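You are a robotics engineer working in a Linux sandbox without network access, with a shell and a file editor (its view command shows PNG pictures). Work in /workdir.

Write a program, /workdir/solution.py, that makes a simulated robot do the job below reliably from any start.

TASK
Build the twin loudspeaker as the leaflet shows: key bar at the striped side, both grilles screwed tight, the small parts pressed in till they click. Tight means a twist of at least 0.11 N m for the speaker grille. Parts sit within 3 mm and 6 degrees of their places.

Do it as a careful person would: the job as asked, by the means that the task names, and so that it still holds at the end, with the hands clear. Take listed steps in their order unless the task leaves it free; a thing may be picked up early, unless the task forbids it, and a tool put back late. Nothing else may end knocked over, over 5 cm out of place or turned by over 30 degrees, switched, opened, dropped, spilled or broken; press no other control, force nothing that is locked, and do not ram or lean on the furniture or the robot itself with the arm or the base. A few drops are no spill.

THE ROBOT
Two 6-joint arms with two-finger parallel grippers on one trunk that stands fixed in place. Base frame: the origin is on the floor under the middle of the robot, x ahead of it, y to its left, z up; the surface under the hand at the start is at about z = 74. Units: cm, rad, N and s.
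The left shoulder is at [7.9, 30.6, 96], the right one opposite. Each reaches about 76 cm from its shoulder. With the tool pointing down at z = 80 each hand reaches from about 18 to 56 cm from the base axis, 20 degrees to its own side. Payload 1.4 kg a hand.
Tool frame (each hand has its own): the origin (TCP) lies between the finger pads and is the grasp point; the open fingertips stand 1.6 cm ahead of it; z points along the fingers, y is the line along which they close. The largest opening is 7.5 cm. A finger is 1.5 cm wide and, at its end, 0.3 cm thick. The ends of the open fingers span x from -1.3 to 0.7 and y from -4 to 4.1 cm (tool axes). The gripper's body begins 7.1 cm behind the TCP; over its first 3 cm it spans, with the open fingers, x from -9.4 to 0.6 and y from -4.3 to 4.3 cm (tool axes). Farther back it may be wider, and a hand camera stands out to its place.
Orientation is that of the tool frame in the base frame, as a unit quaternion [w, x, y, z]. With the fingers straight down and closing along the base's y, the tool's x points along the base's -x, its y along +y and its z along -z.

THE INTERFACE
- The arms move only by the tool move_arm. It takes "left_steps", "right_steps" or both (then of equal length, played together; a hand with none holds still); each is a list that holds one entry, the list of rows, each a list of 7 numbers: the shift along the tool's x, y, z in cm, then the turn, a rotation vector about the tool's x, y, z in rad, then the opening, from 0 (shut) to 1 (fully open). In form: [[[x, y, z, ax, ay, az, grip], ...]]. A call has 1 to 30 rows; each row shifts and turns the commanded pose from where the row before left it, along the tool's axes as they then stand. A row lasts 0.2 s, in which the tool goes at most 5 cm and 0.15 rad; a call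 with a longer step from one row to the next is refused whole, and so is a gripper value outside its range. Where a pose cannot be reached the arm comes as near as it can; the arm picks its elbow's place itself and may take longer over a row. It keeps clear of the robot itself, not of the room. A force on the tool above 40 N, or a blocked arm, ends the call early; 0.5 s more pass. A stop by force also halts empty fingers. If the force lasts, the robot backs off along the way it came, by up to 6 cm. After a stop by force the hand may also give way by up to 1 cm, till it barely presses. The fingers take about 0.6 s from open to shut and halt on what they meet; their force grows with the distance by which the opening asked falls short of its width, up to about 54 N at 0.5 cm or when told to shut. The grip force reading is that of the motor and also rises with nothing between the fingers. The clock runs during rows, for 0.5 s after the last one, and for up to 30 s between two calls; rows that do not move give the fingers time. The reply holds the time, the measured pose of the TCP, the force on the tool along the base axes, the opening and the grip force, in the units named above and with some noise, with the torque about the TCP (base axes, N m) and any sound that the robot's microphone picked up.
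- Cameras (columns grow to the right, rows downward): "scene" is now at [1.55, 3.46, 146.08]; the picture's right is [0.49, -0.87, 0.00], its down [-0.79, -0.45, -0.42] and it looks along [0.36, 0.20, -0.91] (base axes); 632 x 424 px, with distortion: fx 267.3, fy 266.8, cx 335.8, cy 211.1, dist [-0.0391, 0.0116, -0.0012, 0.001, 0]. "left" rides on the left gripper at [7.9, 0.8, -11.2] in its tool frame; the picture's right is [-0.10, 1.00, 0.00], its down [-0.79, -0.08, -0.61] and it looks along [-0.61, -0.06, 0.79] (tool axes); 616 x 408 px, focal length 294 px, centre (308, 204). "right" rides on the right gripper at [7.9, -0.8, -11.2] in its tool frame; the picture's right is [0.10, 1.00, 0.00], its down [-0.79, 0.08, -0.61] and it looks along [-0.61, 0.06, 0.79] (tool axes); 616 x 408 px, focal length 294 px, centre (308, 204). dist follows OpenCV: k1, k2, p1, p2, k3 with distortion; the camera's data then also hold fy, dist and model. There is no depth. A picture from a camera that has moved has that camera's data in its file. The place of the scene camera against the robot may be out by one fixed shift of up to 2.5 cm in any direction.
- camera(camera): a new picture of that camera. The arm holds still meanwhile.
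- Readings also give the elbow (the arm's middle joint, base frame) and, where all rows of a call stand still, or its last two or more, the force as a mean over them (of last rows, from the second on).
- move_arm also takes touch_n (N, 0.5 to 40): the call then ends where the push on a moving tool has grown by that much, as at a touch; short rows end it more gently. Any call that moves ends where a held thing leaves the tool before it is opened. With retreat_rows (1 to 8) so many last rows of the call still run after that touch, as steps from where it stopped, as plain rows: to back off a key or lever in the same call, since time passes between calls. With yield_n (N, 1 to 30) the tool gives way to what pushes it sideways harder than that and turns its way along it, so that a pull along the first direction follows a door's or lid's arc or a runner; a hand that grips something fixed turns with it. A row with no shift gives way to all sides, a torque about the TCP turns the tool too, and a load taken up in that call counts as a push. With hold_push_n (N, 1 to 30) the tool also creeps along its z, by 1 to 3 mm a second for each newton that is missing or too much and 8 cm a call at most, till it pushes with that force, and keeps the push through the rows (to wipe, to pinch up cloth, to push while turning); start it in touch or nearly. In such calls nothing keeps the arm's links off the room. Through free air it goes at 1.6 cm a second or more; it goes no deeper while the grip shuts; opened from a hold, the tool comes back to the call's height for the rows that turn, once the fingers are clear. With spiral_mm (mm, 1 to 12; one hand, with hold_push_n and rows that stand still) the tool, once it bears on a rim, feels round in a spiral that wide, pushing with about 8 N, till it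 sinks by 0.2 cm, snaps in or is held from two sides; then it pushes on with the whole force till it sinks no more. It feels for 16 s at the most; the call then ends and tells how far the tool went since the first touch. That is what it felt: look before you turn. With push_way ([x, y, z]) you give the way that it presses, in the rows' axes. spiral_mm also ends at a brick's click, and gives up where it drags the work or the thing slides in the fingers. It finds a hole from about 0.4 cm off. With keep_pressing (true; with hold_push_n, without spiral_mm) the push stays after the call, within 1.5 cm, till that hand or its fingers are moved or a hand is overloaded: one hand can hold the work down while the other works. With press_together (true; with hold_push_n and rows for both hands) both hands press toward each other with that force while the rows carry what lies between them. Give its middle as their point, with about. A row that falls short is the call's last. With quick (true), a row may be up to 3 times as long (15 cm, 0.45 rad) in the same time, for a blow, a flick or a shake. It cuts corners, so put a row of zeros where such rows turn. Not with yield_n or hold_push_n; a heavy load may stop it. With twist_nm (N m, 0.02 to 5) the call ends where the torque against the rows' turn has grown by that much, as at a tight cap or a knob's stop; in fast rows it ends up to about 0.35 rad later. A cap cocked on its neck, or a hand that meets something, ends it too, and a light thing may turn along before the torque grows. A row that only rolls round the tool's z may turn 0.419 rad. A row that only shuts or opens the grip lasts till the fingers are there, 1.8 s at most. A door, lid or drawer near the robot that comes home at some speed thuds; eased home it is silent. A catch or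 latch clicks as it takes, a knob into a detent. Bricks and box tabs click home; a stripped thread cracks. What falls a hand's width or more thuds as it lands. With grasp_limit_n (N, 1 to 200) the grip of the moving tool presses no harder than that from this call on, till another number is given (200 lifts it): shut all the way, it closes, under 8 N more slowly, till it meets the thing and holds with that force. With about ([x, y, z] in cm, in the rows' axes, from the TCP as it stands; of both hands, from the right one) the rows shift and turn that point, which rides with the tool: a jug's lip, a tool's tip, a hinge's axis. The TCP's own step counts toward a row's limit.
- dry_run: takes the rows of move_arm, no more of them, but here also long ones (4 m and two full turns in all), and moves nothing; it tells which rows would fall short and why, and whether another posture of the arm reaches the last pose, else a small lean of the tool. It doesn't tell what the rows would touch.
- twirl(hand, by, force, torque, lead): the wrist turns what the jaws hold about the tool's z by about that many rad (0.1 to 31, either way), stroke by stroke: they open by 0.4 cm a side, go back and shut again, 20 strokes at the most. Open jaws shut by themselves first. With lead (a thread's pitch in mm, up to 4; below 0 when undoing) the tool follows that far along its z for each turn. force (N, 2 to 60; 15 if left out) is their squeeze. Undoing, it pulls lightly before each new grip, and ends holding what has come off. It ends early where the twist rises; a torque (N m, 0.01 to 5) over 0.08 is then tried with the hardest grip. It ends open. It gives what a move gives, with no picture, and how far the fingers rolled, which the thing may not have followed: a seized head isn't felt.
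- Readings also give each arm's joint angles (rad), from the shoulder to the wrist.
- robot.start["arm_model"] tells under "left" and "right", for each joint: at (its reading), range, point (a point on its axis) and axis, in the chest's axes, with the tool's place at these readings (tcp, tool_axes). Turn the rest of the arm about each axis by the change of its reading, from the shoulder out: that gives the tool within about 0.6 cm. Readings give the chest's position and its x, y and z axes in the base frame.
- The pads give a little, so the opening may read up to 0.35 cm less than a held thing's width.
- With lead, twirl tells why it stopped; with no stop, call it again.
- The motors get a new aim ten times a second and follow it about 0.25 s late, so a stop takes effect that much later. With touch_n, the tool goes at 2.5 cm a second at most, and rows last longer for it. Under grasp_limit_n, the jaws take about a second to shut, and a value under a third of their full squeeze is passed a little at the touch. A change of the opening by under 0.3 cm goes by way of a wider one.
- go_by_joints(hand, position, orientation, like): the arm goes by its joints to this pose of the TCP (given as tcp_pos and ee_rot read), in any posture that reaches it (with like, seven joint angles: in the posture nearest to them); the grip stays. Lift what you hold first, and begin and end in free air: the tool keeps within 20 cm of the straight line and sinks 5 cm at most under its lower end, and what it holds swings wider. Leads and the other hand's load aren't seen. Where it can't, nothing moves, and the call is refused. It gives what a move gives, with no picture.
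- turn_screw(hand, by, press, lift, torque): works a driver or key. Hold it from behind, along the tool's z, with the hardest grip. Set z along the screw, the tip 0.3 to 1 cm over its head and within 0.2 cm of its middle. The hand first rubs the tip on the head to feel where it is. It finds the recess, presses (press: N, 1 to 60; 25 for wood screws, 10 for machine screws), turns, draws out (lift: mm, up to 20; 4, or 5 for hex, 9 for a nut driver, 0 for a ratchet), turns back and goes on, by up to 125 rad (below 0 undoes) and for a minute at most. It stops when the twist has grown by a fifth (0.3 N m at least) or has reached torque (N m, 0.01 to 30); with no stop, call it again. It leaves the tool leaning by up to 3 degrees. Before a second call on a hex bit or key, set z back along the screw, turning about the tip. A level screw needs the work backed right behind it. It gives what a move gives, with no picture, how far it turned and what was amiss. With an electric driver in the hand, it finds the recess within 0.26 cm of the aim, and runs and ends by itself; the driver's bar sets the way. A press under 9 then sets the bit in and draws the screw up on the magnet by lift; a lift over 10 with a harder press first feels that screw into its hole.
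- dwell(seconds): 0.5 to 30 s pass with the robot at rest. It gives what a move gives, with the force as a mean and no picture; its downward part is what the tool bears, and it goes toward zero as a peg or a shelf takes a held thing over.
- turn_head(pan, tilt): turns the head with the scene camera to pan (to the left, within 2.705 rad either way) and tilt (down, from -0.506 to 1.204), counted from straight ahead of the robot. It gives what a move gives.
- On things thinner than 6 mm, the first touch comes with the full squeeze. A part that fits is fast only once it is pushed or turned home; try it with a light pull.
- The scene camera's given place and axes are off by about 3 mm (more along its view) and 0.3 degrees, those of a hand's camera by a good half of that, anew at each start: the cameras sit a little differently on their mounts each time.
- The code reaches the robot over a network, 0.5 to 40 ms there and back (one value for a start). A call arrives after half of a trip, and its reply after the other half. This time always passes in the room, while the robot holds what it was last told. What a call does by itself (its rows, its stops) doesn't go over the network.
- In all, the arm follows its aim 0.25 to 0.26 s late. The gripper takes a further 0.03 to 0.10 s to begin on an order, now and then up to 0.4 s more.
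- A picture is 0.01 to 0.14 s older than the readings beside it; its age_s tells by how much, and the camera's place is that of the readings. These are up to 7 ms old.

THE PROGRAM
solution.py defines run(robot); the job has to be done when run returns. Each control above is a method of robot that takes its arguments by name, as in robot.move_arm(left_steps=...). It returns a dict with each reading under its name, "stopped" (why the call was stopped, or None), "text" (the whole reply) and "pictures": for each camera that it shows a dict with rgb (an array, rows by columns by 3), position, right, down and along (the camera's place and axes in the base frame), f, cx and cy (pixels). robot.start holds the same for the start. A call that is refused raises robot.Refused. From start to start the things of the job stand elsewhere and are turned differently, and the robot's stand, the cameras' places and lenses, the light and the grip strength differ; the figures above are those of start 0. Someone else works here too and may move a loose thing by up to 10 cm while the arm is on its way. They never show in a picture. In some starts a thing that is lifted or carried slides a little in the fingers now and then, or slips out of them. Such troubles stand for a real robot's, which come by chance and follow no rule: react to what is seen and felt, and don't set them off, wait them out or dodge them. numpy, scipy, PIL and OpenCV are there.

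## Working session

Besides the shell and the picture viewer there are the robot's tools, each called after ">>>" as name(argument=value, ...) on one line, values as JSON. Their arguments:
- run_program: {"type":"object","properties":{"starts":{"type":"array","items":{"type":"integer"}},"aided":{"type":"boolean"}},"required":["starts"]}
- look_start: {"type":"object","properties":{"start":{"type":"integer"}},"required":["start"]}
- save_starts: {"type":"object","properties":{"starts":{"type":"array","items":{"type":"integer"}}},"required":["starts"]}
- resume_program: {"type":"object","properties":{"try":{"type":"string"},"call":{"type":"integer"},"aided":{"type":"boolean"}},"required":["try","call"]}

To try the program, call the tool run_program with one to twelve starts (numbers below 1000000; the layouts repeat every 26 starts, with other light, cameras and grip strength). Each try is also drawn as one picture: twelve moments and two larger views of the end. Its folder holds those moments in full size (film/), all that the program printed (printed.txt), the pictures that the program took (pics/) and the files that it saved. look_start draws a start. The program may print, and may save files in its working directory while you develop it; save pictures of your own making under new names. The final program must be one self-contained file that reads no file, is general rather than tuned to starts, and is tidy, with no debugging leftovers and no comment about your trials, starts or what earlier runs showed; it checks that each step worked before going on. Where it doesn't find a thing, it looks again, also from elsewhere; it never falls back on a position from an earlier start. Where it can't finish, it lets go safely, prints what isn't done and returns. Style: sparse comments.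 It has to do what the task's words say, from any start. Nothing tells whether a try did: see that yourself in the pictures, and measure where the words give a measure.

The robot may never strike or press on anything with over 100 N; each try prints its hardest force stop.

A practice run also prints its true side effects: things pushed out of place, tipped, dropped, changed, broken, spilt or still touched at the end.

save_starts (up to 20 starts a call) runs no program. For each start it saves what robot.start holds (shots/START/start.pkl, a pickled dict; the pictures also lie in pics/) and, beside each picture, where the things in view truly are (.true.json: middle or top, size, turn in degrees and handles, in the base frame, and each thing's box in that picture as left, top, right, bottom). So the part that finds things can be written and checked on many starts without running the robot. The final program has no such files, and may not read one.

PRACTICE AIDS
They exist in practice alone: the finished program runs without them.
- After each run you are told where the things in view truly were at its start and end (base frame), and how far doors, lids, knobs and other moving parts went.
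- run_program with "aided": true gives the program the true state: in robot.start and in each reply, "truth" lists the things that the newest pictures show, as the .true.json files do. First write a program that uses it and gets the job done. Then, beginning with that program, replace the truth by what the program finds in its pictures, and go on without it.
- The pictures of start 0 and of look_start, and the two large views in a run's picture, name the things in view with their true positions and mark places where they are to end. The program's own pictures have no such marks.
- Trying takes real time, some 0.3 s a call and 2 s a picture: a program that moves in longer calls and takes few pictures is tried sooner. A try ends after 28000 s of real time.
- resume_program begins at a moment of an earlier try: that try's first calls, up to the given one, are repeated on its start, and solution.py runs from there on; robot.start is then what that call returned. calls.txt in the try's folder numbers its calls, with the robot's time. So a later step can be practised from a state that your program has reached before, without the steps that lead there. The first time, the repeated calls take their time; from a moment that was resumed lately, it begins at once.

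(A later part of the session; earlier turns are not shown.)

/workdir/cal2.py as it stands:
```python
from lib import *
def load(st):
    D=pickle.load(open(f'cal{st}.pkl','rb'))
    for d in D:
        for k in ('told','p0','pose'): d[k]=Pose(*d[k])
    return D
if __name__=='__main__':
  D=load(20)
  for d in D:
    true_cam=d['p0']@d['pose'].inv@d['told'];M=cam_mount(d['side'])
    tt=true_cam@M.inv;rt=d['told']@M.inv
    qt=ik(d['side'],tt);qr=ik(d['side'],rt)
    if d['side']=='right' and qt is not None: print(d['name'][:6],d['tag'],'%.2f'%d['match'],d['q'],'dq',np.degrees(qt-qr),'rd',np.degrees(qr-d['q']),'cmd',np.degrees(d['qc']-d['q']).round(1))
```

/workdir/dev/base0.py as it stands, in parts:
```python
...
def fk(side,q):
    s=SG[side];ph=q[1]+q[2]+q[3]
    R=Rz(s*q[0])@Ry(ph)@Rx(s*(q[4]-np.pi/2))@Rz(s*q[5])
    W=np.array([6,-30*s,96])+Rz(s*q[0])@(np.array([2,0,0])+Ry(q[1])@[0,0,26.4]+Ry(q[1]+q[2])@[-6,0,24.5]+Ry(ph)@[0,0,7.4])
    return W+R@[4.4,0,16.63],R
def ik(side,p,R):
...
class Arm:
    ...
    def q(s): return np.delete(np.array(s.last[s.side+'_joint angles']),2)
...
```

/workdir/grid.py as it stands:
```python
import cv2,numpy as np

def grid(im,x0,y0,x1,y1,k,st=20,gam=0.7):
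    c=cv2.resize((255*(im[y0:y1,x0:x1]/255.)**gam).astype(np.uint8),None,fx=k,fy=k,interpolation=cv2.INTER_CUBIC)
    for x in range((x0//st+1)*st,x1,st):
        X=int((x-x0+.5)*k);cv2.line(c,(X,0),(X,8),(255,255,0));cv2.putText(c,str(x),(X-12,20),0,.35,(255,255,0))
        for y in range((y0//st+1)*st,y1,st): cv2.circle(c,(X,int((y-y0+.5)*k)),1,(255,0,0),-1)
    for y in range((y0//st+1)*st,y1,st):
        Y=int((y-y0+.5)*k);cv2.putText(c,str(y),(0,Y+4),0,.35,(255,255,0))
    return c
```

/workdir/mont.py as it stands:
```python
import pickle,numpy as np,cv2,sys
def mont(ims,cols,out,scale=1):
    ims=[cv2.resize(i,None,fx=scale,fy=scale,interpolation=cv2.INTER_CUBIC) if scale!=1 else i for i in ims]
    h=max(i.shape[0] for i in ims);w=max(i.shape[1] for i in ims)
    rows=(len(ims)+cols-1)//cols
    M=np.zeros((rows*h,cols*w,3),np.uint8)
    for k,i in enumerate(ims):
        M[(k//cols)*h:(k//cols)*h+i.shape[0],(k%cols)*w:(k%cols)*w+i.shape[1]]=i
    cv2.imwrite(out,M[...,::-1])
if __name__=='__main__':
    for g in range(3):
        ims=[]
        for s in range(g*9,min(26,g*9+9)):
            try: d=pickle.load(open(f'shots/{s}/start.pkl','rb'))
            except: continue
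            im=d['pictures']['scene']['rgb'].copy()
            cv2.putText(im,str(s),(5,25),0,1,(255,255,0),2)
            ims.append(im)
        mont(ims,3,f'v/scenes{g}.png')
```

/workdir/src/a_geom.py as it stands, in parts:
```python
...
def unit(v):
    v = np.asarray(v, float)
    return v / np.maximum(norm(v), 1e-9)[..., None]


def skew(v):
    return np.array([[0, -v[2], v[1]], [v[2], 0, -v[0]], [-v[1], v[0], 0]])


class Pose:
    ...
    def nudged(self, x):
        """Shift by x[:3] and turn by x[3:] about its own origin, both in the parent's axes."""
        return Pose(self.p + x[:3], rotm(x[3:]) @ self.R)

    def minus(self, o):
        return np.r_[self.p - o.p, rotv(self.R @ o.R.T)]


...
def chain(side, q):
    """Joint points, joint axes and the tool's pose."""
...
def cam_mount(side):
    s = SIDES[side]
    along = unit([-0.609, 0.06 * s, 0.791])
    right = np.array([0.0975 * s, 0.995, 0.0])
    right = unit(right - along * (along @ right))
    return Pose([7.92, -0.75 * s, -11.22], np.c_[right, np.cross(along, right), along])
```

```bash
cd /workdir; cat > cal3.py <<'E'
from lib import *
from cal2 import load
def torques(side,q):
    pts,axes,tool=chain(side,q)
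    coms=[(1,1.3,(pts[1]+pts[2])/2),(2,1.0,(pts[2]+pts[3])/2),(3,.45,(pts[3]+pts[4])/2),(4,.4,tool([-4.4,0,-15])),(5,.7,tool([-4.0,0,-9]))]
    return np.array([sum(m*9.81*axes[j]@np.cross(c-pts[j],-UP)/100 for k,m,c in coms if k>=j) for j in range(6)])
def design(side,q,groups):
    pts,axes,tool=chain(side,q);cam=tool@cam_mount(side)
    def rot(ax,at): return np.r_[np.cross(ax,cam.p-at),ax]
    J=np.array([rot(axes[j],pts[j]) for j in range(6)]).T
    cols=[];sig=[];names=[];t=torques(side,q);s=SIDES[side]
    def add(n,c,sg): cols.append(c);sig.append(sg);names.append(n)
    for i in range(3): add(f'mt{i}',np.r_[tool.R[:,i],0,0,0],.15);add(f'mr{i}',rot(tool.R[:,i],cam.p),.004)
    for j in range(6):
        add(f'o{j}',J[:,j],.03)
        if 'g' in groups and j: add(f'g{j}',J[:,j]*t[j],.02)
        if 'k' in groups: add(f'k{j}',J[:,j]*(q[j]-[.5,.3,1.7,1.1,1.57,0][j]),.01)
        if 'e' in groups: add(f's{j}',J[:,j]*np.sin(q[j]),.01);add(f'c{j}',J[:,j]*np.cos(q[j]),.01)
        if 'f' in groups: add(f'S{j}',J[:,j]*np.sin(2*q[j]),.005);add(f'C{j}',J[:,j]*np.cos(2*q[j]),.005)
        if 'h' in groups and j: add(f'h{j}',J[:,j]*np.tanh(t[j]/.05),.01)
    if 'b' in groups:
        for i in range(3): add(f'bt{i}',np.r_[np.eye(3)[i],0,0,0],.3)
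        for i in range(2): add(f'br{i}',rot(np.eye(3)[i],pts[0]),.01)
    if 'l' in groups:
        for j in range(4): add(f'l{j}',np.r_[unit(pts[j+1]-pts[j]),0,0,0],.1)
        add('lat',np.r_[axes[1],0,0,0],.1)
    if 't' in groups:
        for j in range(1,5):
            u=unit(pts[j]-pts[j-1]);add(f'tw{j}',rot(u,pts[j]),.005);add(f'tx{j}',rot(np.cross(u,axes[j]),pts[j]),.005)
    return np.array(cols).T,np.array(sig),names,cam
def fit(D,side,groups,show=False):
    D=[d for d in D if d['side']==side and d['match']>.6]
    names=None;x=None
    for d in D:
        M0=np.mean([(fk(side,e['q']).inv@e['told']).minus(cam_mount(side)) for e in D],0) if names is None else M0
        names=1
        d['qq']=ik(side,d['told']@cam_mount(side).nudged(M0).inv)
    rows=[]
    for d in D:
        A,sig,names,cam=design(side,d['qq'],groups)
        rows.append((A,cam))
    n=len(sig);x=np.zeros(n+6);sig=np.r_[sig,.03,.03,.005,.03,.03,.005]
    for it in range(4):
        H=np.diag(1/sig**2);b=-H@x;res=[]
        for d,(A,cam) in zip(D,rows):
            k=n+(0 if d['name'][0]=='s' else 3)
            obj=d['p0'].nudged([x[k],x[k+1],0,0,0,x[k+2]])
            c=cam.nudged(A@x[:n])
            # the object's pose as it appears from the told camera
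            pred=d['told']@c.inv@obj
            r=d['pose'].minus(pred)
            G=np.zeros((6,n+6));T=np.eye(6);T[:3,3:]=-skew(obj.p-c.p)
            G[:,:n]=-T@A;G[0,k]=G[1,k+1]=G[5,k+2]=1
            W=np.linalg.inv(np.linalg.inv(d['info']+np.eye(6)*1e-3)+np.diag([.02,.02,.02,.001,.001,.001])**2)
            W=W/(1+r@W@r/30)
            H+=G.T@W@G;b+=G.T@W@r;res.append(r)
        x=x+np.linalg.solve(H,b)
    res=np.array(res)*[10,10,10,57,57,57]
    far=np.array([d['tag']=='far' for d in D])
    print(side,groups,len(D),'rms mm/deg far',1.48*np.median(np.abs(res[far]),0),'max',np.abs(res).max(0))
    if show: print('  ',' '.join(f'{a}={v*(1 if a[:2] in("mt","bt") or a[0]=="l" else 57.3):.2f}' for a,v in zip(names,x)))
    return res,D
if __name__=='__main__':
  for st in (20,25):
    D=load(st)
    for side in SIDES:
        for g in ('','g','gb','ge','gbe','gblt','gbltefhk'): fit(D,side,g,g in('g','gbe'))
E
python3 cal3.py
```

```text
left  49 rms mm/deg far [1.43 0.87 0.64 0.47 0.31 0.23] max [6.36 2.78 3.75 0.72 1.35 0.86]
left g 49 rms mm/deg far [0.81 0.59 0.69 0.3  0.3  0.23] max [2.96 1.63 2.05 0.53 0.7  0.5 ]
   mt0=0.04 mr0=-0.37 mt1=-0.21 mr1=0.04 mt2=0.04 mr2=0.02 o0=-1.31 o1=-1.47 g1=0.10 o2=-0.37 g2=0.31 o3=0.01 g3=0.67 o4=-0.96 g4=0.45 o5=5.13 g5=-0.01
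left gb 49 rms mm/deg far [0.94 0.68 0.3  0.14 0.13 0.17] max [2.62 1.59 0.72 0.23 0.51 0.29]
left ge 49 rms mm/deg far [0.95 0.61 0.61 0.33 0.26 0.24] max [2.73 1.52 1.59 0.36 0.76 0.32]
left gbe 49 rms mm/deg far [0.75 0.54 0.27 0.1  0.12 0.17] max [2.52 1.51 0.61 0.24 0.48 0.29]
   mt0=0.05 mr0=-0.26 mt1=-0.13 mr1=0.07 mt2=-0.18 mr2=-0.03 o0=0.28 s0=-0.68 c0=-0.27 o1=0.10 g1=0.03 s1=0.23 c1=0.12 o2=-0.50 g2=0.08 s2=0.15 c2=-0.16 o3=-0.41 g3=0.61 s3=0.70 c3=0.41 o4=-2.43 g4=-0.24 s4=1.04 c4=0.45 o5=5.24 g5=-0.01 s5=-0.08 c5=-0.04 bt0=0.32 bt1=0.60 bt2=-0.21 br0=0.19 br1=-0.93
left gblt 49 rms mm/deg far [0.85 0.63 0.23 0.12 0.13 0.23] max [2.58 1.51 0.59 0.27 0.55 0.27]
left gbltefhk 49 rms mm/deg far [0.58 0.49 0.28 0.13 0.09 0.17] max [2.52 1.37 0.47 0.3  0.45 0.27]
right  50 rms mm/deg far [0.68 0.86 0.85 0.44 0.86 0.17] max [1.95 2.82 1.61 0.82 0.92 0.39]
right g 50 rms mm/deg far [0.55 0.85 0.55 0.29 0.45 0.18] max [2.09 1.45 1.59 0.62 0.72 0.26]
   mt0=-0.31 mr0=0.01 mt1=0.08 mr1=0.00 mt2=-0.21 mr2=-0.02 o0=0.84 o1=-1.35 g1=0.13 o2=0.57 g2=0.11 o3=-1.48 g3=0.70 o4=2.19 g4=0.08 o5=0.75 g5=0.01
right gb 50 rms mm/deg far [0.46 0.55 0.19 0.16 0.08 0.17] max [1.35 1.45 0.54 0.33 0.5  0.26]
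right ge 50 rms mm/deg far [0.64 0.61 0.48 0.23 0.34 0.15] max [1.57 1.15 1.22 0.66 0.63 0.28]
right gbe 50 rms mm/deg far [0.44 0.51 0.19 0.1  0.07 0.16] max [1.21 1.53 0.43 0.33 0.46 0.25]
   mt0=-0.25 mr0=0.04 mt1=0.09 mr1=-0.20 mt2=0.08 mr2=-0.03 o0=0.73 s0=-0.35 c0=0.01 o1=-0.54 g1=0.06 s1=0.25 c1=0.32 o2=0.11 g2=0.09 s2=-0.04 c2=-0.15 o3=-1.96 g3=0.69 s3=0.65 c3=0.78 o4=1.86 g4=0.05 s4=-0.19 c4=0.64 o5=0.62 g5=0.00 s5=-0.01 c5=-0.00 bt0=-0.17 bt1=0.06 bt2=-0.02 br0=-0.09 br1=-1.05
right gblt 50 rms mm/deg far [0.4  0.42 0.23 0.13 0.11 0.17] max [1.3  1.37 0.48 0.33 0.51 0.27]
right gbltefhk 50 rms mm/deg far [0.32 0.5  0.15 0.14 0.07 0.14] max [0.94 1.03 0.46 0.3  0.46 0.26]
left  49 rms mm/deg far [0.62 1.14 0.81 0.37 0.58 0.14] max [2.43 3.14 5.08 1.61 0.84 0.38]
left g 49 rms mm/deg far [0.7  0.95 0.85 0.3  0.68 0.17] max [3.   2.87 1.95 1.51 1.05 0.42]
   mt0=-0.16 mr0=0.19 mt1=0.06 mr1=0.03 mt2=-0.16 mr2=-0.04 o0=1.30 o1=-1.05 g1=0.13 o2=0.22 g2=0.10 o3=-0.19 g3=0.12 o4=2.38 g4=-1.27 o5=0.34 g5=-0.01
left gb 49 rms mm/deg far [0.32 0.52 0.53 0.22 0.29 0.17] max [1.18 1.12 0.74 0.4  0.63 0.31]
left ge 49 rms mm/deg far [0.25 0.79 0.98 0.3  0.65 0.19] max [1.6  2.11 1.88 1.27 0.85 0.4 ]
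left gbe 49 rms mm/deg far [0.2  0.55 0.49 0.16 0.28 0.14] max [1.03 1.12 0.76 0.39 0.6  0.3 ]
   mt0=-0.20 mr0=-0.05 mt1=-0.06 mr1=0.02 mt2=0.08 mr2=0.02 o0=0.34 s0=-0.02 c0=0.17 o1=0.46 g1=0.09 s1=-0.03 c1=-0.20 o2=1.18 g2=-0.03 s2=-0.15 c2=-0.19 o3=-0.74 g3=0.83 s3=0.59 c3=0.03 o4=1.94 g4=0.35 s4=0.46 c4=0.67 o5=-0.02 g5=-0.02 s5=-0.07 c5=0.06 bt0=0.27 bt1=-0.24 bt2=0.10 br0=-0.06 br1=-1.52
left gblt 49 rms mm/deg far [0.21 0.5  0.48 0.2  0.29 0.14] max [1.   1.15 0.67 0.44 0.62 0.31]
left gbltefhk 49 rms mm/deg far [0.24 0.58 0.49 0.15 0.2  0.12] max [0.88 1.11 0.75 0.4  0.57 0.28]
right  50 rms mm/deg far [1.23 1.12 1.05 0.18 0.16 0.13] max [3.85 1.9  2.05 0.36 0.35 0.32]
right g 50 rms mm/deg far [1.25 1.01 1.09 0.16 0.16 0.15] max [4.01 1.78 1.9  0.34 0.34 0.3 ]
   mt0=-0.15 mr0=-0.12 mt1=0.16 mr1=0.11 mt2=0.13 mr2=-0.07 o0=-1.94 o1=0.29 g1=0.01 o2=-0.84 g2=0.30 o3=2.27 g3=-0.27 o4=-1.43 g4=0.98 o5=0.21 g5=0.01
right gb 50 rms mm/deg far [1.21 0.91 0.86 0.12 0.09 0.12] max [4.32 1.83 2.29 0.33 0.31 0.39]
right ge 50 rms mm/deg far [0.86 0.99 0.78 0.18 0.16 0.12] max [4.18 2.11 1.86 0.38 0.31 0.31]
right gbe 50 rms mm/deg far [0.81 0.78 0.71 0.14 0.13 0.12] max [4.52 1.99 1.96 0.4  0.24 0.39]
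   mt0=-0.16 mr0=-0.29 mt1=0.09 mr1=0.02 mt2=0.23 mr2=-0.02 o0=-1.72 s0=0.34 c0=-0.75 o1=0.19 g1=0.06 s1=0.07 c1=-0.17 o2=-0.27 g2=-0.03 s2=0.67 c2=-0.10 o3=2.88 g3=-0.10 s3=-0.06 c3=-0.07 o4=-1.66 g4=0.27 s4=0.06 c4=0.13 o5=1.16 g5=0.00 s5=0.28 c5=-0.42 bt0=0.04 bt1=-0.17 bt2=-0.10 br0=-0.14 br1=-0.69
right gblt 50 rms mm/deg far [0.72 0.69 0.66 0.07 0.11 0.11] max [4.51 2.38 1.91 0.29 0.29 0.31]
right gbltefhk 50 rms mm/deg far [0.67 0.69 0.53 0.11 0.12 0.1 ] max [4.53 2.21 1.8  0.29 0.24 0.37]
```

```bash
cd /workdir; cat > cal4.py <<'E'
from cal3 import *
for st,side in ((25,'right'),(20,'left')):
    D=load(st);res,D=fit(D,side,'gb')
    prev=None
    for d,r in zip(D,res):
        true_cam=d['p0']@d['pose'].inv@d['told'];M=cam_mount(side)
        e=(true_cam@M.inv).minus(d['told']@M.inv)*[10,10,10,57,57,57]
        rr=rz(-SIDES[side]*d['q'][0])@r[:3]
        if d['tag']=='far' or d['tag'][1] in '014': print(d['name'][0],d['tag'],d['q'].round(1),'e',e.round(1),'res',rr.round(1),r[3:].round(1),'mv',np.sign(d['q']-prev).astype(int)[[0,4]] if prev is not None else '','c',np.degrees(d['qc']-d['q']).round(1)[[0,1,2]])
        prev=d['q']
E
python3 cal4.py
```

```text
right gb 50 rms mm/deg far [1.21 0.91 0.86 0.12 0.09 0.12] max [4.32 1.83 2.29 0.33 0.31 0.39]
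s far [ 1.1  1.1  0.5  1.   1.4 -0.3] e [  4.6 -16.7 -11.9  -2.4   2.7  -1.8] res [ 1.4 -0.4 -0.8] [-0.   0.2  0.1] mv  c [-0.7  1.   0.2]
s far [1.1 0.7 1.3 0.6 1.7 0.1] e [  6.7 -14.6 -14.5  -2.3   2.8  -1.2] res [-0.4  0.   0.3] [-0.1 -0.2 -0.1] mv [1 1] c [-0.3 -1.   1.4]
s far [ 1.1  1.   0.8  0.7  1.6 -0. ] e [  7.5 -15.5 -14.7  -2.6   2.7  -1.4] res [ 0.1 -0.2 -0.2] [0.1 0.  0. ] mv [-1 -1] c [-0.2 -0.4  3.1]
s j0+1 [ 1.1  1.   0.9  0.7  1.5 -0. ] e [  5.8 -14.9 -15.2  -2.6   2.8  -1.1] res [ 0.4 -2.4  0.6] [ 0.2 -0.1 -0.3] mv [ 1 -1] c [-0.4 -0.4  1.9]
s j0-1 [ 1.1  1.   0.9  0.7  1.5 -0. ] e [  8.1 -16.2 -15.2  -2.6   2.8  -1.4] res [0.1 0.5 0.6] [ 0.1 -0.1  0. ] mv [-1  0] c [-0.1 -0.3  1.2]
s j1+1 [ 1.1  1.   0.9  0.7  1.5 -0. ] e [  8.2 -16.5 -15.1  -2.6   2.8  -1.4] res [0.2 0.7 0.9] [ 0.2 -0.1 -0. ] mv [ 0 -1] c [-0.1 -1.   1.3]
s j1-1 [ 1.1  1.   0.9  0.7  1.5 -0. ] e [  8.3 -16.  -14.5  -2.6   2.7  -1.4] res [ 0.2  0.8 -0.5] [ 0.1 -0.   0. ] mv [0 0] c [-0.1  1.2  1.4]
s j4+1 [ 1.1  1.   0.8  0.7  1.5 -0. ] e [  7.8 -15.7 -14.9  -2.6   2.7  -1.4] res [-0.   0.1  0.2] [ 0.1 -0.  -0. ] mv [0 1] c [-0.1 -0.4  2.1]
s j4-1 [ 1.1  1.   0.9  0.7  1.5 -0. ] e [  7.5 -15.9 -15.   -2.6   2.8  -1.3] res [ 0.4 -0.3  0.4] [ 0.1 -0.1 -0.1] mv [ 0 -1] c [-0.1 -0.4  1.9]
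s far [ 1.   0.9  0.9  0.8  1.4 -0.3] e [  4.2 -14.2 -13.7  -2.4   3.   -1.6] res [-0.4 -1.3  0.8] [ 0.1 -0.1  0.1] mv [-1 -1] c [-0.4 -0.6  0.9]
s far [ 1.1  0.7  1.1  0.8  1.4 -0.2] e [  6.  -15.6 -14.2  -2.5   2.9  -1.4] res [0.6 0.2 0.8] [-0.1 -0.2 -0.1] mv [1 1] c [-0.1 -1.   1.9]
s far [ 1.1  1.1  0.5  1.1  1.3 -0.6] e [  4.5 -16.5 -13.5  -2.8   2.8  -1.7] res [ 1.6 -0.7  1.4] [ 0.2  0.  -0.1] mv [-1 -1] c [-0.5 -1.5  5. ]
s far [ 1.1  0.8  0.9  0.8  1.5 -0.1] e [  6.8 -14.8 -15.   -2.5   2.8  -1.4] res [0.3 0.5 1. ] [ 0.1 -0.1  0. ] mv [1 1] c [-0.1 -1.3  2.2]
s far [ 1.1  0.9  0.8  0.9  1.5 -0.1] e [  7.6 -15.5 -12.8  -2.5   2.7  -1.6] res [ 0.1  1.2 -1.1] [-0.1  0.   0.1] mv [1 1] c [-0.   0.1  2.1]
s far [ 1.   1.   0.7  0.9  1.3 -0.4] e [  5.  -15.2 -13.3  -2.4   2.9  -1.3] res [ 0.3 -1.2 -0.4] [-0.   0.  -0.1] mv [-1 -1] c [-0.4  0.4  1.6]
s j0+1 [ 1.   1.1  0.7  0.9  1.3 -0.4] e [  4.1 -14.9 -13.3  -2.5   2.8  -1.3] res [ 0.4 -2.1 -0.2] [ 0.   0.1 -0.1] mv [-1 -1] c [-0.3 -0.5  2.7]
s j0-1 [ 1.   1.1  0.7  0.9  1.3 -0.4] e [  7.  -16.4 -13.5  -2.4   3.   -1.6] res [-0.2  1.1 -0.2] [-0.1 -0.1  0.1] mv [-1  0] c [-0.  -0.6  3.3]
s j1+1 [ 1.   1.1  0.7  0.9  1.3 -0.4] e [  5.9 -16.5 -13.8  -2.4   3.   -1.7] res [-0.1  0.3  0.6] [-0.  -0.   0.2] mv [ 0 -1] c [-0.  -1.8  2.2]
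s j1-1 [ 1.   1.   0.7  0.9  1.3 -0.4] e [  7.2 -16.3 -13.4  -2.5   3.   -1.5] res [-0.1  1.4 -0.3] [ 0.  -0.   0.1] mv [1 1] c [-0.2  0.4  2.3]
s j4+1 [ 1.   1.1  0.7  0.9  1.3 -0.4] e [  6.2 -16.  -13.6  -2.4   3.   -1.5] res [-0.1  0.3  0.1] [ 0. -0.  0.] mv [1 1] c [-0.1  0.   1.4]
s j4-1 [ 1.   1.1  0.7  0.9  1.3 -0.4] e [  6.  -15.6 -13.2  -2.3   2.9  -1.5] res [-0.3 -0.2 -0.5] [-0.1 -0.   0. ] mv [ 0 -1] c [-0.1 -0.4  3. ]
s far [1.1 0.9 0.9 1.  1.7 0.3] e [  7.1 -14.8 -12.9  -2.3   2.7  -1.6] res [ 0.1  0.1 -0.2] [-0.1 -0.1 -0. ] mv [1 1] c [-0.1 -1.9  3.2]
s far [ 1.1  0.8  1.2  0.6  1.5 -0.1] e [  5.4 -15.2 -14.5  -2.6   2.6  -1.3] res [-0.  -1.   0.6] [-0.   0.1 -0.1] mv [-1 -1] c [-0.2 -1.   1.7]
s far [1.1 0.8 0.9 0.9 1.7 0.1] e [  7.6 -14.6 -13.4  -2.3   2.7  -1.5] res [ 0.4  0.7 -0.9] [-0.1 -0.1  0. ] mv [1 1] c [0.2 0.5 1.1]
s far [ 1.1  0.7  1.3  0.6  1.3 -0.4] e [  4.5 -14.7 -13.5  -2.5   2.8  -1.1] res [-0.4 -1.1  0.4] [-0.  -0.  -0.3] mv [-1 -1] c [-0.4 -1.   2.1]
s far [ 1.1  1.1  0.6  1.   1.5 -0.1] e [  7.4 -16.1 -13.   -2.4   2.4  -1.8] res [ 0.5  1.3 -0.5] [-0.1  0.3  0.1] mv [1 1] c [0.1 0.2 1.7]
s far [ 1.1  1.1  0.5  1.   1.5 -0.1] e [  5.9 -13.4 -12.2  -2.3   2.4  -1.3] res [-1.  -2.  -2.3] [-0.3  0.3 -0.2] mv [-1 -1] c [-0.5 -0.6  2.8]
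s far [1.1 0.7 1.2 0.7 1.6 0. ] e [  4.1 -13.7 -13.   -2.4   2.8  -1.1] res [-0.1 -2.5 -0.2] [-0.  -0.1 -0.4] mv [-1  1] c [-0.6 -0.2  1. ]
s far [1.2 1.  0.8 0.8 1.7 0.2] e [  9.  -15.5 -14.7  -2.5   2.6  -1.3] res [ 0.2  0.1 -0.5] [ 0.  0. -0.] mv [1 1] c [-0.6  1.6 -0.3]
s far [ 1.1  0.9  0.8  0.9  1.5 -0.2] e [  4.8 -14.5 -13.3  -2.8   2.5  -1.4] res [ 0.5 -0.9  0.1] [ 0.1  0.2 -0.2] mv [-1 -1] c [-0.3 -0.9  2.1]
s far [ 1.1  0.9  0.7  0.9  1.4 -0.3] e [  5.5 -14.8 -12.9  -2.5   2.7  -1.5] res [ 0.2 -0.1 -0.6] [-0.   0.1 -0. ] mv [-1 -1] c [-0.3  0.9  1. ]
s far [ 0.9  0.7  1.2  0.8  1.3 -0.5] e [  3.3 -14.3 -11.7  -2.    3.   -1.5] res [-1.7 -0.2 -0.5] [-0.2 -0.  -0. ] mv [-1 -1] c [-0.3 -0.2  1.1]
s far [1.1 1.1 0.6 1.  1.8 0.3] e [  8.7 -14.7 -13.8  -2.2   2.5  -1.5] res [-0.7 -0.4 -1. ] [-0.2  0.1  0. ] mv [1 1] c [0.1 1.1 0. ]
s far [ 1.1  0.5  1.5  0.6  1.5 -0.2] e [  3.5 -14.  -14.1  -2.1   2.6  -1.2] res [-0.9 -1.2  0.3] [-0.3  0.1 -0.2] mv [-1 -1] c [-0.6 -0.9  1.2]
s far [1.1 0.8 1.  0.7 1.6 0.1] e [  7.6 -14.8 -15.   -2.4   2.7  -1.3] res [ 0.4  0.  -0.3] [-0.1 -0.  -0. ] mv [1 1] c [-0.   1.5 -1. ]
s far [1.1 1.2 0.4 1.  1.7 0.3] e [  4.8 -14.7 -15.2  -2.4   2.7  -1.2] res [ 1.5 -4.1  1.3] [ 0.  -0.  -0.3] mv [-1  1] c [-0.4 -0.6  3.8]
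s far [ 1.1  1.   0.8  0.9  1.3 -0.5] e [  4.9 -15.3 -13.6  -2.9   2.7  -1.4] res [ 0.7 -1.1  0.5] [ 0.1  0.1 -0.2] mv [-1 -1] c [-0.5 -1.2  2.1]
s far [ 1.   1.   0.7  1.   1.4 -0.4] e [  4.7 -15.4 -11.5  -2.    3.   -1.7] res [-1.   0.1 -0.8] [-0.2 -0.   0. ] mv [-1  1] c [-0.4  0.   1.6]
left gb 49 rms mm/deg far [0.94 0.68 0.3  0.14 0.13 0.17] max [2.62 1.59 0.72 0.23 0.51 0.29]
b far [ 0.9  0.4  1.8  0.8  1.5 -0.6] e [-2.4 11.2 -2.   0.5  1.4  5.6] res [ 0.1 -0.6  0.2] [-0.   0.  -0.1] mv  c [ 0.2 -0.4  0. ]
b far [ 0.8  0.3  1.9  0.7  1.2 -0.9] e [-3.4 10.6 -2.1  0.9  2.4  4.9] res [-0.2  1.2  0.2] [-0.1  0.2  0.1] mv [-1 -1] c [-0.1 -0.6  0.2]
b far [ 0.7  0.3  1.9  0.8  1.2 -1.2] e [-3.1 10.5 -0.4  0.7  2.6  5. ] res [ 0.4  0.9 -0.2] [-0.1  0.1  0.1] mv [-1 -1] c [ 0.  -0.5  0.7]
b j0+1 [ 0.7  0.3  1.9  0.8  1.2 -1.2] e [-3.1 10.5 -0.7  0.7  2.6  4.9] res [0.6 1.1 0.2] [-0.   0.   0.2] mv [ 1 -1] c [-0.2 -0.5  0.1]
b j0-1 [ 0.7  0.3  1.9  0.8  1.2 -1.2] e [-2.  11.6 -0.5  0.7  2.6  5.2] res [-0.1 -0.6 -0.1] [-0.   0.  -0.1] mv [-1  0] c [ 0.1 -0.5  0.1]
b j1+1 [ 0.7  0.3  1.9  0.8  1.2 -1.2] e [-2.4 11.4 -0.7  0.7  2.6  5.1] res [ 0.4 -0.2  0.2] [-0.1  0.  -0.1] mv [-1 -1] c [ 0.2 -0.8 -0. ]
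b j1-1 [ 0.7  0.3  1.9  0.8  1.2 -1.2] e [-1.8 11.5 -0.3  0.7  2.6  5.2] res [-0.5 -0.8 -0.3] [-0.   0.1 -0.1] mv [1 0] c [ 0.1  0.4 -0. ]
b j4+1 [ 0.7  0.3  1.9  0.8  1.2 -1.2] e [-1.8 11.6 -0.9  0.7  2.6  5.2] res [-0.4 -0.8  0.2] [-0.   0.1 -0.1] mv [1 1] c [ 0.1  0.2 -0.1]
b j4-1 [ 0.7  0.3  1.9  0.8  1.1 -1.2] e [-1.9 11.3 -0.6  0.7  2.6  5.1] res [-0.3 -0.4 -0.1] [ 0.   0.  -0.1] mv [ 0 -1] c [ 0.1  0.2 -0.1]
b far [ 0.7  0.4  1.8  1.   1.1 -1.8] e [ 1.5 12.1 -0.4  1.4  1.9  5.4] res [-0.5 -0.7 -0.2] [ 0.   0.1 -0.1] mv [ 1 -1] c [ 0.3  0.5 -0.6]
b far [ 0.6  0.3  2.   0.8  1.  -1.4] e [-2.8 10.2 -0.2  1.   3.1  4.6] res [0.9 1.2 0.1] [-0.1  0.   0.1] mv [-1 -1] c [-0.2 -0.6  0. ]
b far [ 1.1  0.5  1.5  1.1  1.5 -0.6] e [-2.  11.1 -2.7  0.5  0.9  5.6] res [0. 0. 0.] [ 0.2 -0.  -0. ] mv [1 1] c [-0.1  0.9 -0.9]
b far [ 0.9  0.5  1.6  1.   1.4 -1.5] e [-0.8 12.3 -2.   1.   1.4  5.4] res [0.9 1.2 0.1] [-0.1 -0.1  0.2] mv [-1 -1] c [-0.1 -0.4  0.2]
b far [ 1.   0.8  1.   1.3  1.6 -0.3] e [-3.7  7.5 -2.4  0.4  0.6  5.4] res [0.3 1.8 0.4] [ 0.1 -0.1  0.2] mv [1 1] c [-0.2 -1.   0.5]
b j0+1 [ 1.   0.8  1.   1.3  1.6 -0.3] e [-3.7  6.8 -2.6  0.4  0.5  5.4] res [-0.5  2.1  0.6] [ 0.2 -0.   0.3] mv [0 0] c [-0.2 -0.9  0.3]
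b j0-1 [ 1.   0.8  1.1  1.3  1.6 -0.3] e [-2.1  8.1 -2.6  0.5  0.5  5.7] res [-0.3 -0.1  0.6] [ 0.1 -0.  -0. ] mv [-1  1] c [ 0.1 -0.5 -0.2]
b j1+1 [ 1.   0.8  1.1  1.3  1.6 -0.3] e [-1.8  8.1 -2.6  0.5  0.5  5.7] res [-0.4 -0.1  0.6] [ 0.1 -0.1 -0. ] mv [0 1] c [ 0.1 -1.1 -0.2]
b j1-1 [ 1.   0.7  1.1  1.3  1.6 -0.3] e [-2.3  8.3 -2.1  0.4  0.5  5.7] res [-0.2 -0.3 -0. ] [ 0.1  0.1 -0.1] mv [0 0] c [ 0.1  0.9 -0.2]
b j4+1 [ 1.   0.8  1.1  1.3  1.6 -0.3] e [-2.   8.7 -2.4  0.5  0.5  5.7] res [ 0.1 -0.8  0.2] [ 0.   0.1 -0.1] mv [0 1] c [ 0.1  0.3 -0.1]
b j4-1 [ 1.   0.8  1.1  1.3  1.6 -0.3] e [-2.6  8.2 -2.3  0.5  0.6  5.7] res [0.2 0.2 0.2] [ 0.1 -0.   0. ] mv [-1 -1] c [ 0.1  0.2 -0.2]
b far [ 0.3  0.2  2.   1.   1.  -1.6] e [-2.6  8.3  1.2  0.4  2.9  4.8] res [ 0.7  0.6 -0.2] [-0.1  0.   0.1] mv [-1 -1] c [-0.2 -0.5  0. ]
s far [ 1.1  1.   0.7  1.2  1.3 -0.8] e [-0.8 12.7 -5.4  1.4  2.5  4.9] res [-0.1 -0.1 -0.3] [0.1 0.1 0. ] mv [1 1] c [-0.   1.  -1.2]
b far [ 1.   0.5  1.7  1.   1.7 -1.4] e [-0.6 12.6 -2.8 -0.1  0.7  5.4] res [0.9 2.5 0.2] [ 0.1 -0.5  0.2] mv [-1  1] c [-0.3 -0.9  0.4]
b far [ 1.   0.6  1.4  1.2  1.7 -1.1] e [-1.  11.7 -2.8 -0.1  0.5  5.5] res [ 0.2  1.9 -0.1] [ 0.2 -0.4  0.2] mv [ 0 -1] c [-0.2  0.8 -0.9]
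b far [0.8 0.8 1.2 1.2 1.5 0.6] e [-0.4  2.4  0.   0.6  0.6  5.4] res [-0.1  0.7 -0.1] [-0.1  0.1  0.3] mv [-1 -1] c [-0.3  0.7 -0.7]
b far [ 1.   0.4  1.8  0.9  1.4 -0.8] e [-1.9 12.1 -2.5  0.8  1.7  5.5] res [ 0.1 -0.7 -0.1] [ 0.   0.1 -0.1] mv [ 1 -1] c [ 0.2 -0.4  0.2]
b far [0.8 0.8 1.  1.4 1.4 1. ] e [ 1.3  0.7 -0.2  1.2  0.8  5.4] res [-0.6  0.6 -0.2] [-0.1  0.2  0.3] mv [-1  1] c [-0.3  0.8 -0.6]
b far [0.9 0.8 1.2 1.2 1.5 0.5] e [ 0.5  4.4 -1.3  0.7  0.8  5.8] res [ 0.1 -1.   0.4] [-0.2 -0.1 -0.1] mv [1 1] c [ 0.1 -0.7  0.2]
b far [ 1.1  0.7  1.3  1.2  1.6 -0.7] e [-1.  10.5 -3.2  0.2  0.   5.9] res [-0.5  0.4  0.7] [ 0.2 -0.2 -0.1] mv [1 1] c [ 0.2 -0.8  0.3]
s far [ 1.   0.9  0.7  1.1  1.1 -0.9] e [-2.1 12.2 -4.8  1.6  3.   4.5] res [-0.1  0.1 -0.3] [ 0.   0.2 -0. ] mv [-1 -1] c [-0.2  0.9 -0.6]
b far [0.9 0.8 1.2 1.2 1.5 0.6] e [-0.5  2.9 -1.3  0.7  0.9  5.4] res [-0.   0.9  0.3] [-0.1 -0.1  0.3] mv [-1  1] c [-0.2 -0.7  0.2]
b far [ 0.6  0.3  1.9  1.   1.  -1.5] e [-2.4 10.  -0.2  1.1  3.   4.7] res [0.9 0.9 0. ] [-0.1  0.   0.1] mv [-1 -1] c [-0.2 -0.8  0.5]
b far [ 1.   0.4  1.6  1.   1.5 -0.8] e [-1.9 11.7 -1.9  0.4  1.3  5.6] res [-0.1  0.  -0.5] [ 0.2 -0.1 -0.1] mv [1 1] c [ 0.1  0.5 -0.2]
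b far [ 0.8  0.6  1.5  1.   1.2 -1.3] e [-1.7 11.8 -1.4  1.   2.2  5.1] res [ 0.3  0.3 -0.2] [-0.1  0.1  0.1] mv [-1 -1] c [-0.3  0.8 -0.8]
b far [ 0.9  0.6  1.6  1.   1.6 -0.2] e [-2.4  8.7 -1.6  0.3  0.8  5.7] res [ 0.  -0.2  0.1] [ 0.1 -0.  -0. ] mv [1 1] c [0.3 0.7 0.2]
b far [ 1.   0.7  1.2  1.2  1.5 -1.1] e [ 0.3 13.1 -2.6  0.5  1.   5.8] res [ 0.4 -0.8 -0.4] [ 0.  -0.1 -0.1] mv [ 1 -1] c [ 0.2  0.6 -0.1]
b far [ 1.   0.6  1.5  1.1  1.5 -1.4] e [-0.4 12.1 -2.6  0.7  1.1  5.5] res [0.3 1.4 0.1] [-0.1 -0.2  0.1] mv [-1 -1] c [-0.2 -0.4 -0.1]
```

```bash
cd /workdir; ls -la; wc -l src/*.py lib.py dev/*.py; cat src/a_geom.py
```

```text
total 276
drwxr-xr-x  9 agent agent   4096 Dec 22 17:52 .
drwxr-xr-x 22 root  root    4096 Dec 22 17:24 ..
-rw-r--r--  1 agent agent    894 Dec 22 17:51 cal1.py
-rw-r--r--  1 agent agent    560 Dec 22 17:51 cal2.py
-rw-r--r--  1 agent agent 101286 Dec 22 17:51 cal20.pkl
-rw-r--r--  1 agent agent 101211 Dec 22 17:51 cal25.pkl
-rw-r--r--  1 agent agent   3538 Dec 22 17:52 cal3.py
-rw-r--r--  1 agent agent    609 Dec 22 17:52 cal4.py
drwxr-xr-x  2 agent agent   4096 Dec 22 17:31 dev
-rw-r--r--  1 agent agent   2854 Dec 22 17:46 fit_case.py
-rw-r--r--  1 agent agent    558 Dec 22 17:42 grid.py
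-rw-r--r--  1 agent agent   2961 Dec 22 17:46 lib.py
-rw-r--r--  1 agent agent    841 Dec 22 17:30 mont.py
drwxr-xr-x  2 agent agent   4096 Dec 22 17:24 pics
drwxr-xr-x  9 agent agent   4096 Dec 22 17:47 runs
drwxr-xr-x 28 agent agent   4096 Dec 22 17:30 shots
-rw-r--r--  1 agent agent   5645 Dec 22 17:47 solution.py
drwxr-xr-x  2 agent agent   4096 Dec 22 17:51 src
drwxr-xr-x  3 agent agent   4096 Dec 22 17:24 start0
drwxr-xr-x  2 agent agent   4096 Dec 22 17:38 v
  151 src/a_geom.py
  301 src/b_track.py
   14 src/c_hand.py
   53 src/d_parts.py
   49 lib.py
   80 dev/base0.py
  648 total
import numpy as np
import cv2
from scipy import ndimage
from scipy.optimize import least_squares, linear_sum_assignment
from scipy.spatial.transform import Rotation

PI = np.pi
SIDES = {"left": -1, "right": 1}
DOWN = np.diag([-1.0, 1.0, -1.0])
UP = np.array([0.0, 0.0, 1.0])
TABLE = 74.0


# ---------------------------------------------------------------- geometry

def rx(a):
    c, s = np.cos(a), np.sin(a)
    return np.array([[1, 0, 0], [0, c, -s], [0, s, c]])


def ry(a):
    c, s = np.cos(a), np.sin(a)
    return np.array([[c, 0, s], [0, 1, 0], [-s, 0, c]])


def rz(a):
    c, s = np.cos(a), np.sin(a)
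    return np.array([[c, -s, 0], [s, c, 0], [0, 0, 1]])


def rotm(v):
    return cv2.Rodrigues(np.asarray(v, float))[0]


def rotv(R):
    return Rotation.from_matrix(R).as_rotvec()


def wrap(a, period=2 * PI):
    return (a + period / 2) % period - period / 2


def norm(v, axis=-1):
    return np.linalg.norm(v, axis=axis)


def unit(v):
    v = np.asarray(v, float)
    return v / np.maximum(norm(v), 1e-9)[..., None]


def skew(v):
    return np.array([[0, -v[2], v[1]], [v[2], 0, -v[0]], [-v[1], v[0], 0]])


class Pose:
    def __init__(self, p=(0, 0, 0), R=None):
        self.p = np.array(p, float)
        self.R = np.eye(3) if R is None else np.array(R, float)

    def __matmul__(self, o):
        return Pose(self.p + self.R @ o.p, self.R @ o.R)

    def __call__(self, pts):
        return np.asarray(pts, float) @ self.R.T + self.p

    @property
    def inv(self):
        return Pose(-self.R.T @ self.p, self.R.T)

    @property
    def yaw(self):
        return np.arctan2(self.R[1, 0] - self.R[0, 1], self.R[0, 0] + self.R[1, 1])

    @property
    def tilt(self):
        return np.arccos(np.clip(self.R[2, 2], -1, 1))

    def shifted(self, d):
        return Pose(self.p + d, self.R)

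    def nudged(self, x):
        """Shift by x[:3] and turn by x[3:] about its own origin, both in the parent's axes."""
        return Pose(self.p + x[:3], rotm(x[3:]) @ self.R)

    def minus(self, o):
        return np.r_[self.p - o.p, rotv(self.R @ o.R.T)]


def flat(x, y, yaw=0.0, z=TABLE):
    return Pose([x, y, z], rz(yaw))


# ---------------------------------------------------------------- kinematics

Q_LO = np.array([-2.583, -1.536, 0.035, -1.536, 0.035, -2.059])
Q_HI = np.array([3.019, 2.059, 3.054, 1.536, 3.107, 2.059])
WRIST_TCP = np.array([4.4, 0.0, 16.63])
UPPER, FORE, BEND = 26.4, np.hypot(6, 24.5), np.arctan2(6, 24.5)


def shoulder(side):
    return np.array([6.0, -30.0 * SIDES[side], 96.0])


def chain(side, q):
    """Joint points, joint axes and the tool's pose."""
    s = SIDES[side]
    A = rz(s * q[0])
    p1 = shoulder(side)
    p2 = p1 + 2 * A[:, 0]
    p3 = p2 + UPPER * (A @ ry(q[1]))[:, 2]
    p4 = p3 + A @ ry(q[1] + q[2]) @ [-6, 0, 24.5]
    B = A @ ry(q[1] + q[2] + q[3])
    w = p4 + 7.4 * B[:, 2]
    R = B @ rx(s * (q[4] - PI / 2)) @ rz(s * q[5])
    axes = [s * UP, A[:, 1], A[:, 1], A[:, 1], s * B[:, 0], s * R[:, 2]]
    return np.array([p1, p2, p3, p4, w, w]), np.array(axes), Pose(w + R @ WRIST_TCP, R)


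def fk(side, q):
    return chain(side, q)[2]


def jacobian(side, q):
    pts, axes, tool = chain(side, q)
    return np.vstack([np.cross(axes, tool.p - pts).T, axes.T])


def ik(side, pose):
    s = SIDES[side]
    w = pose.p - pose.R @ WRIST_TCP - shoulder(side)
    a = np.arctan2(w[1], w[0])
    M = rz(-a) @ pose.R
    pitch = np.arctan2(M[0, 2], M[2, 2]) % (2 * PI)
    r, z = np.hypot(w[0], w[1]) - 2 - 7.4 * np.sin(pitch), w[2] - 7.4 * np.cos(pitch)
    c = (r * r + z * z - UPPER ** 2 - FORE ** 2) / (2 * UPPER * FORE)
    if abs(c) > 1:
        return None
    e = np.arccos(c)
    q2 = np.arctan2(r, z) - np.arctan2(FORE * np.sin(e), UPPER + FORE * c)
    return np.array([s * a, q2, e + BEND, pitch - q2 - e - BEND,
                     PI / 2 + s * np.arcsin(np.clip(-M[1, 2], -1, 1)), s * np.arctan2(M[1, 0], M[1, 1])])


def cam_mount(side):
    s = SIDES[side]
    along = unit([-0.609, 0.06 * s, 0.791])
    right = np.array([0.0975 * s, 0.995, 0.0])
    right = unit(right - along * (along @ right))
    return Pose([7.92, -0.75 * s, -11.22], np.c_[right, np.cross(along, right), along])
```

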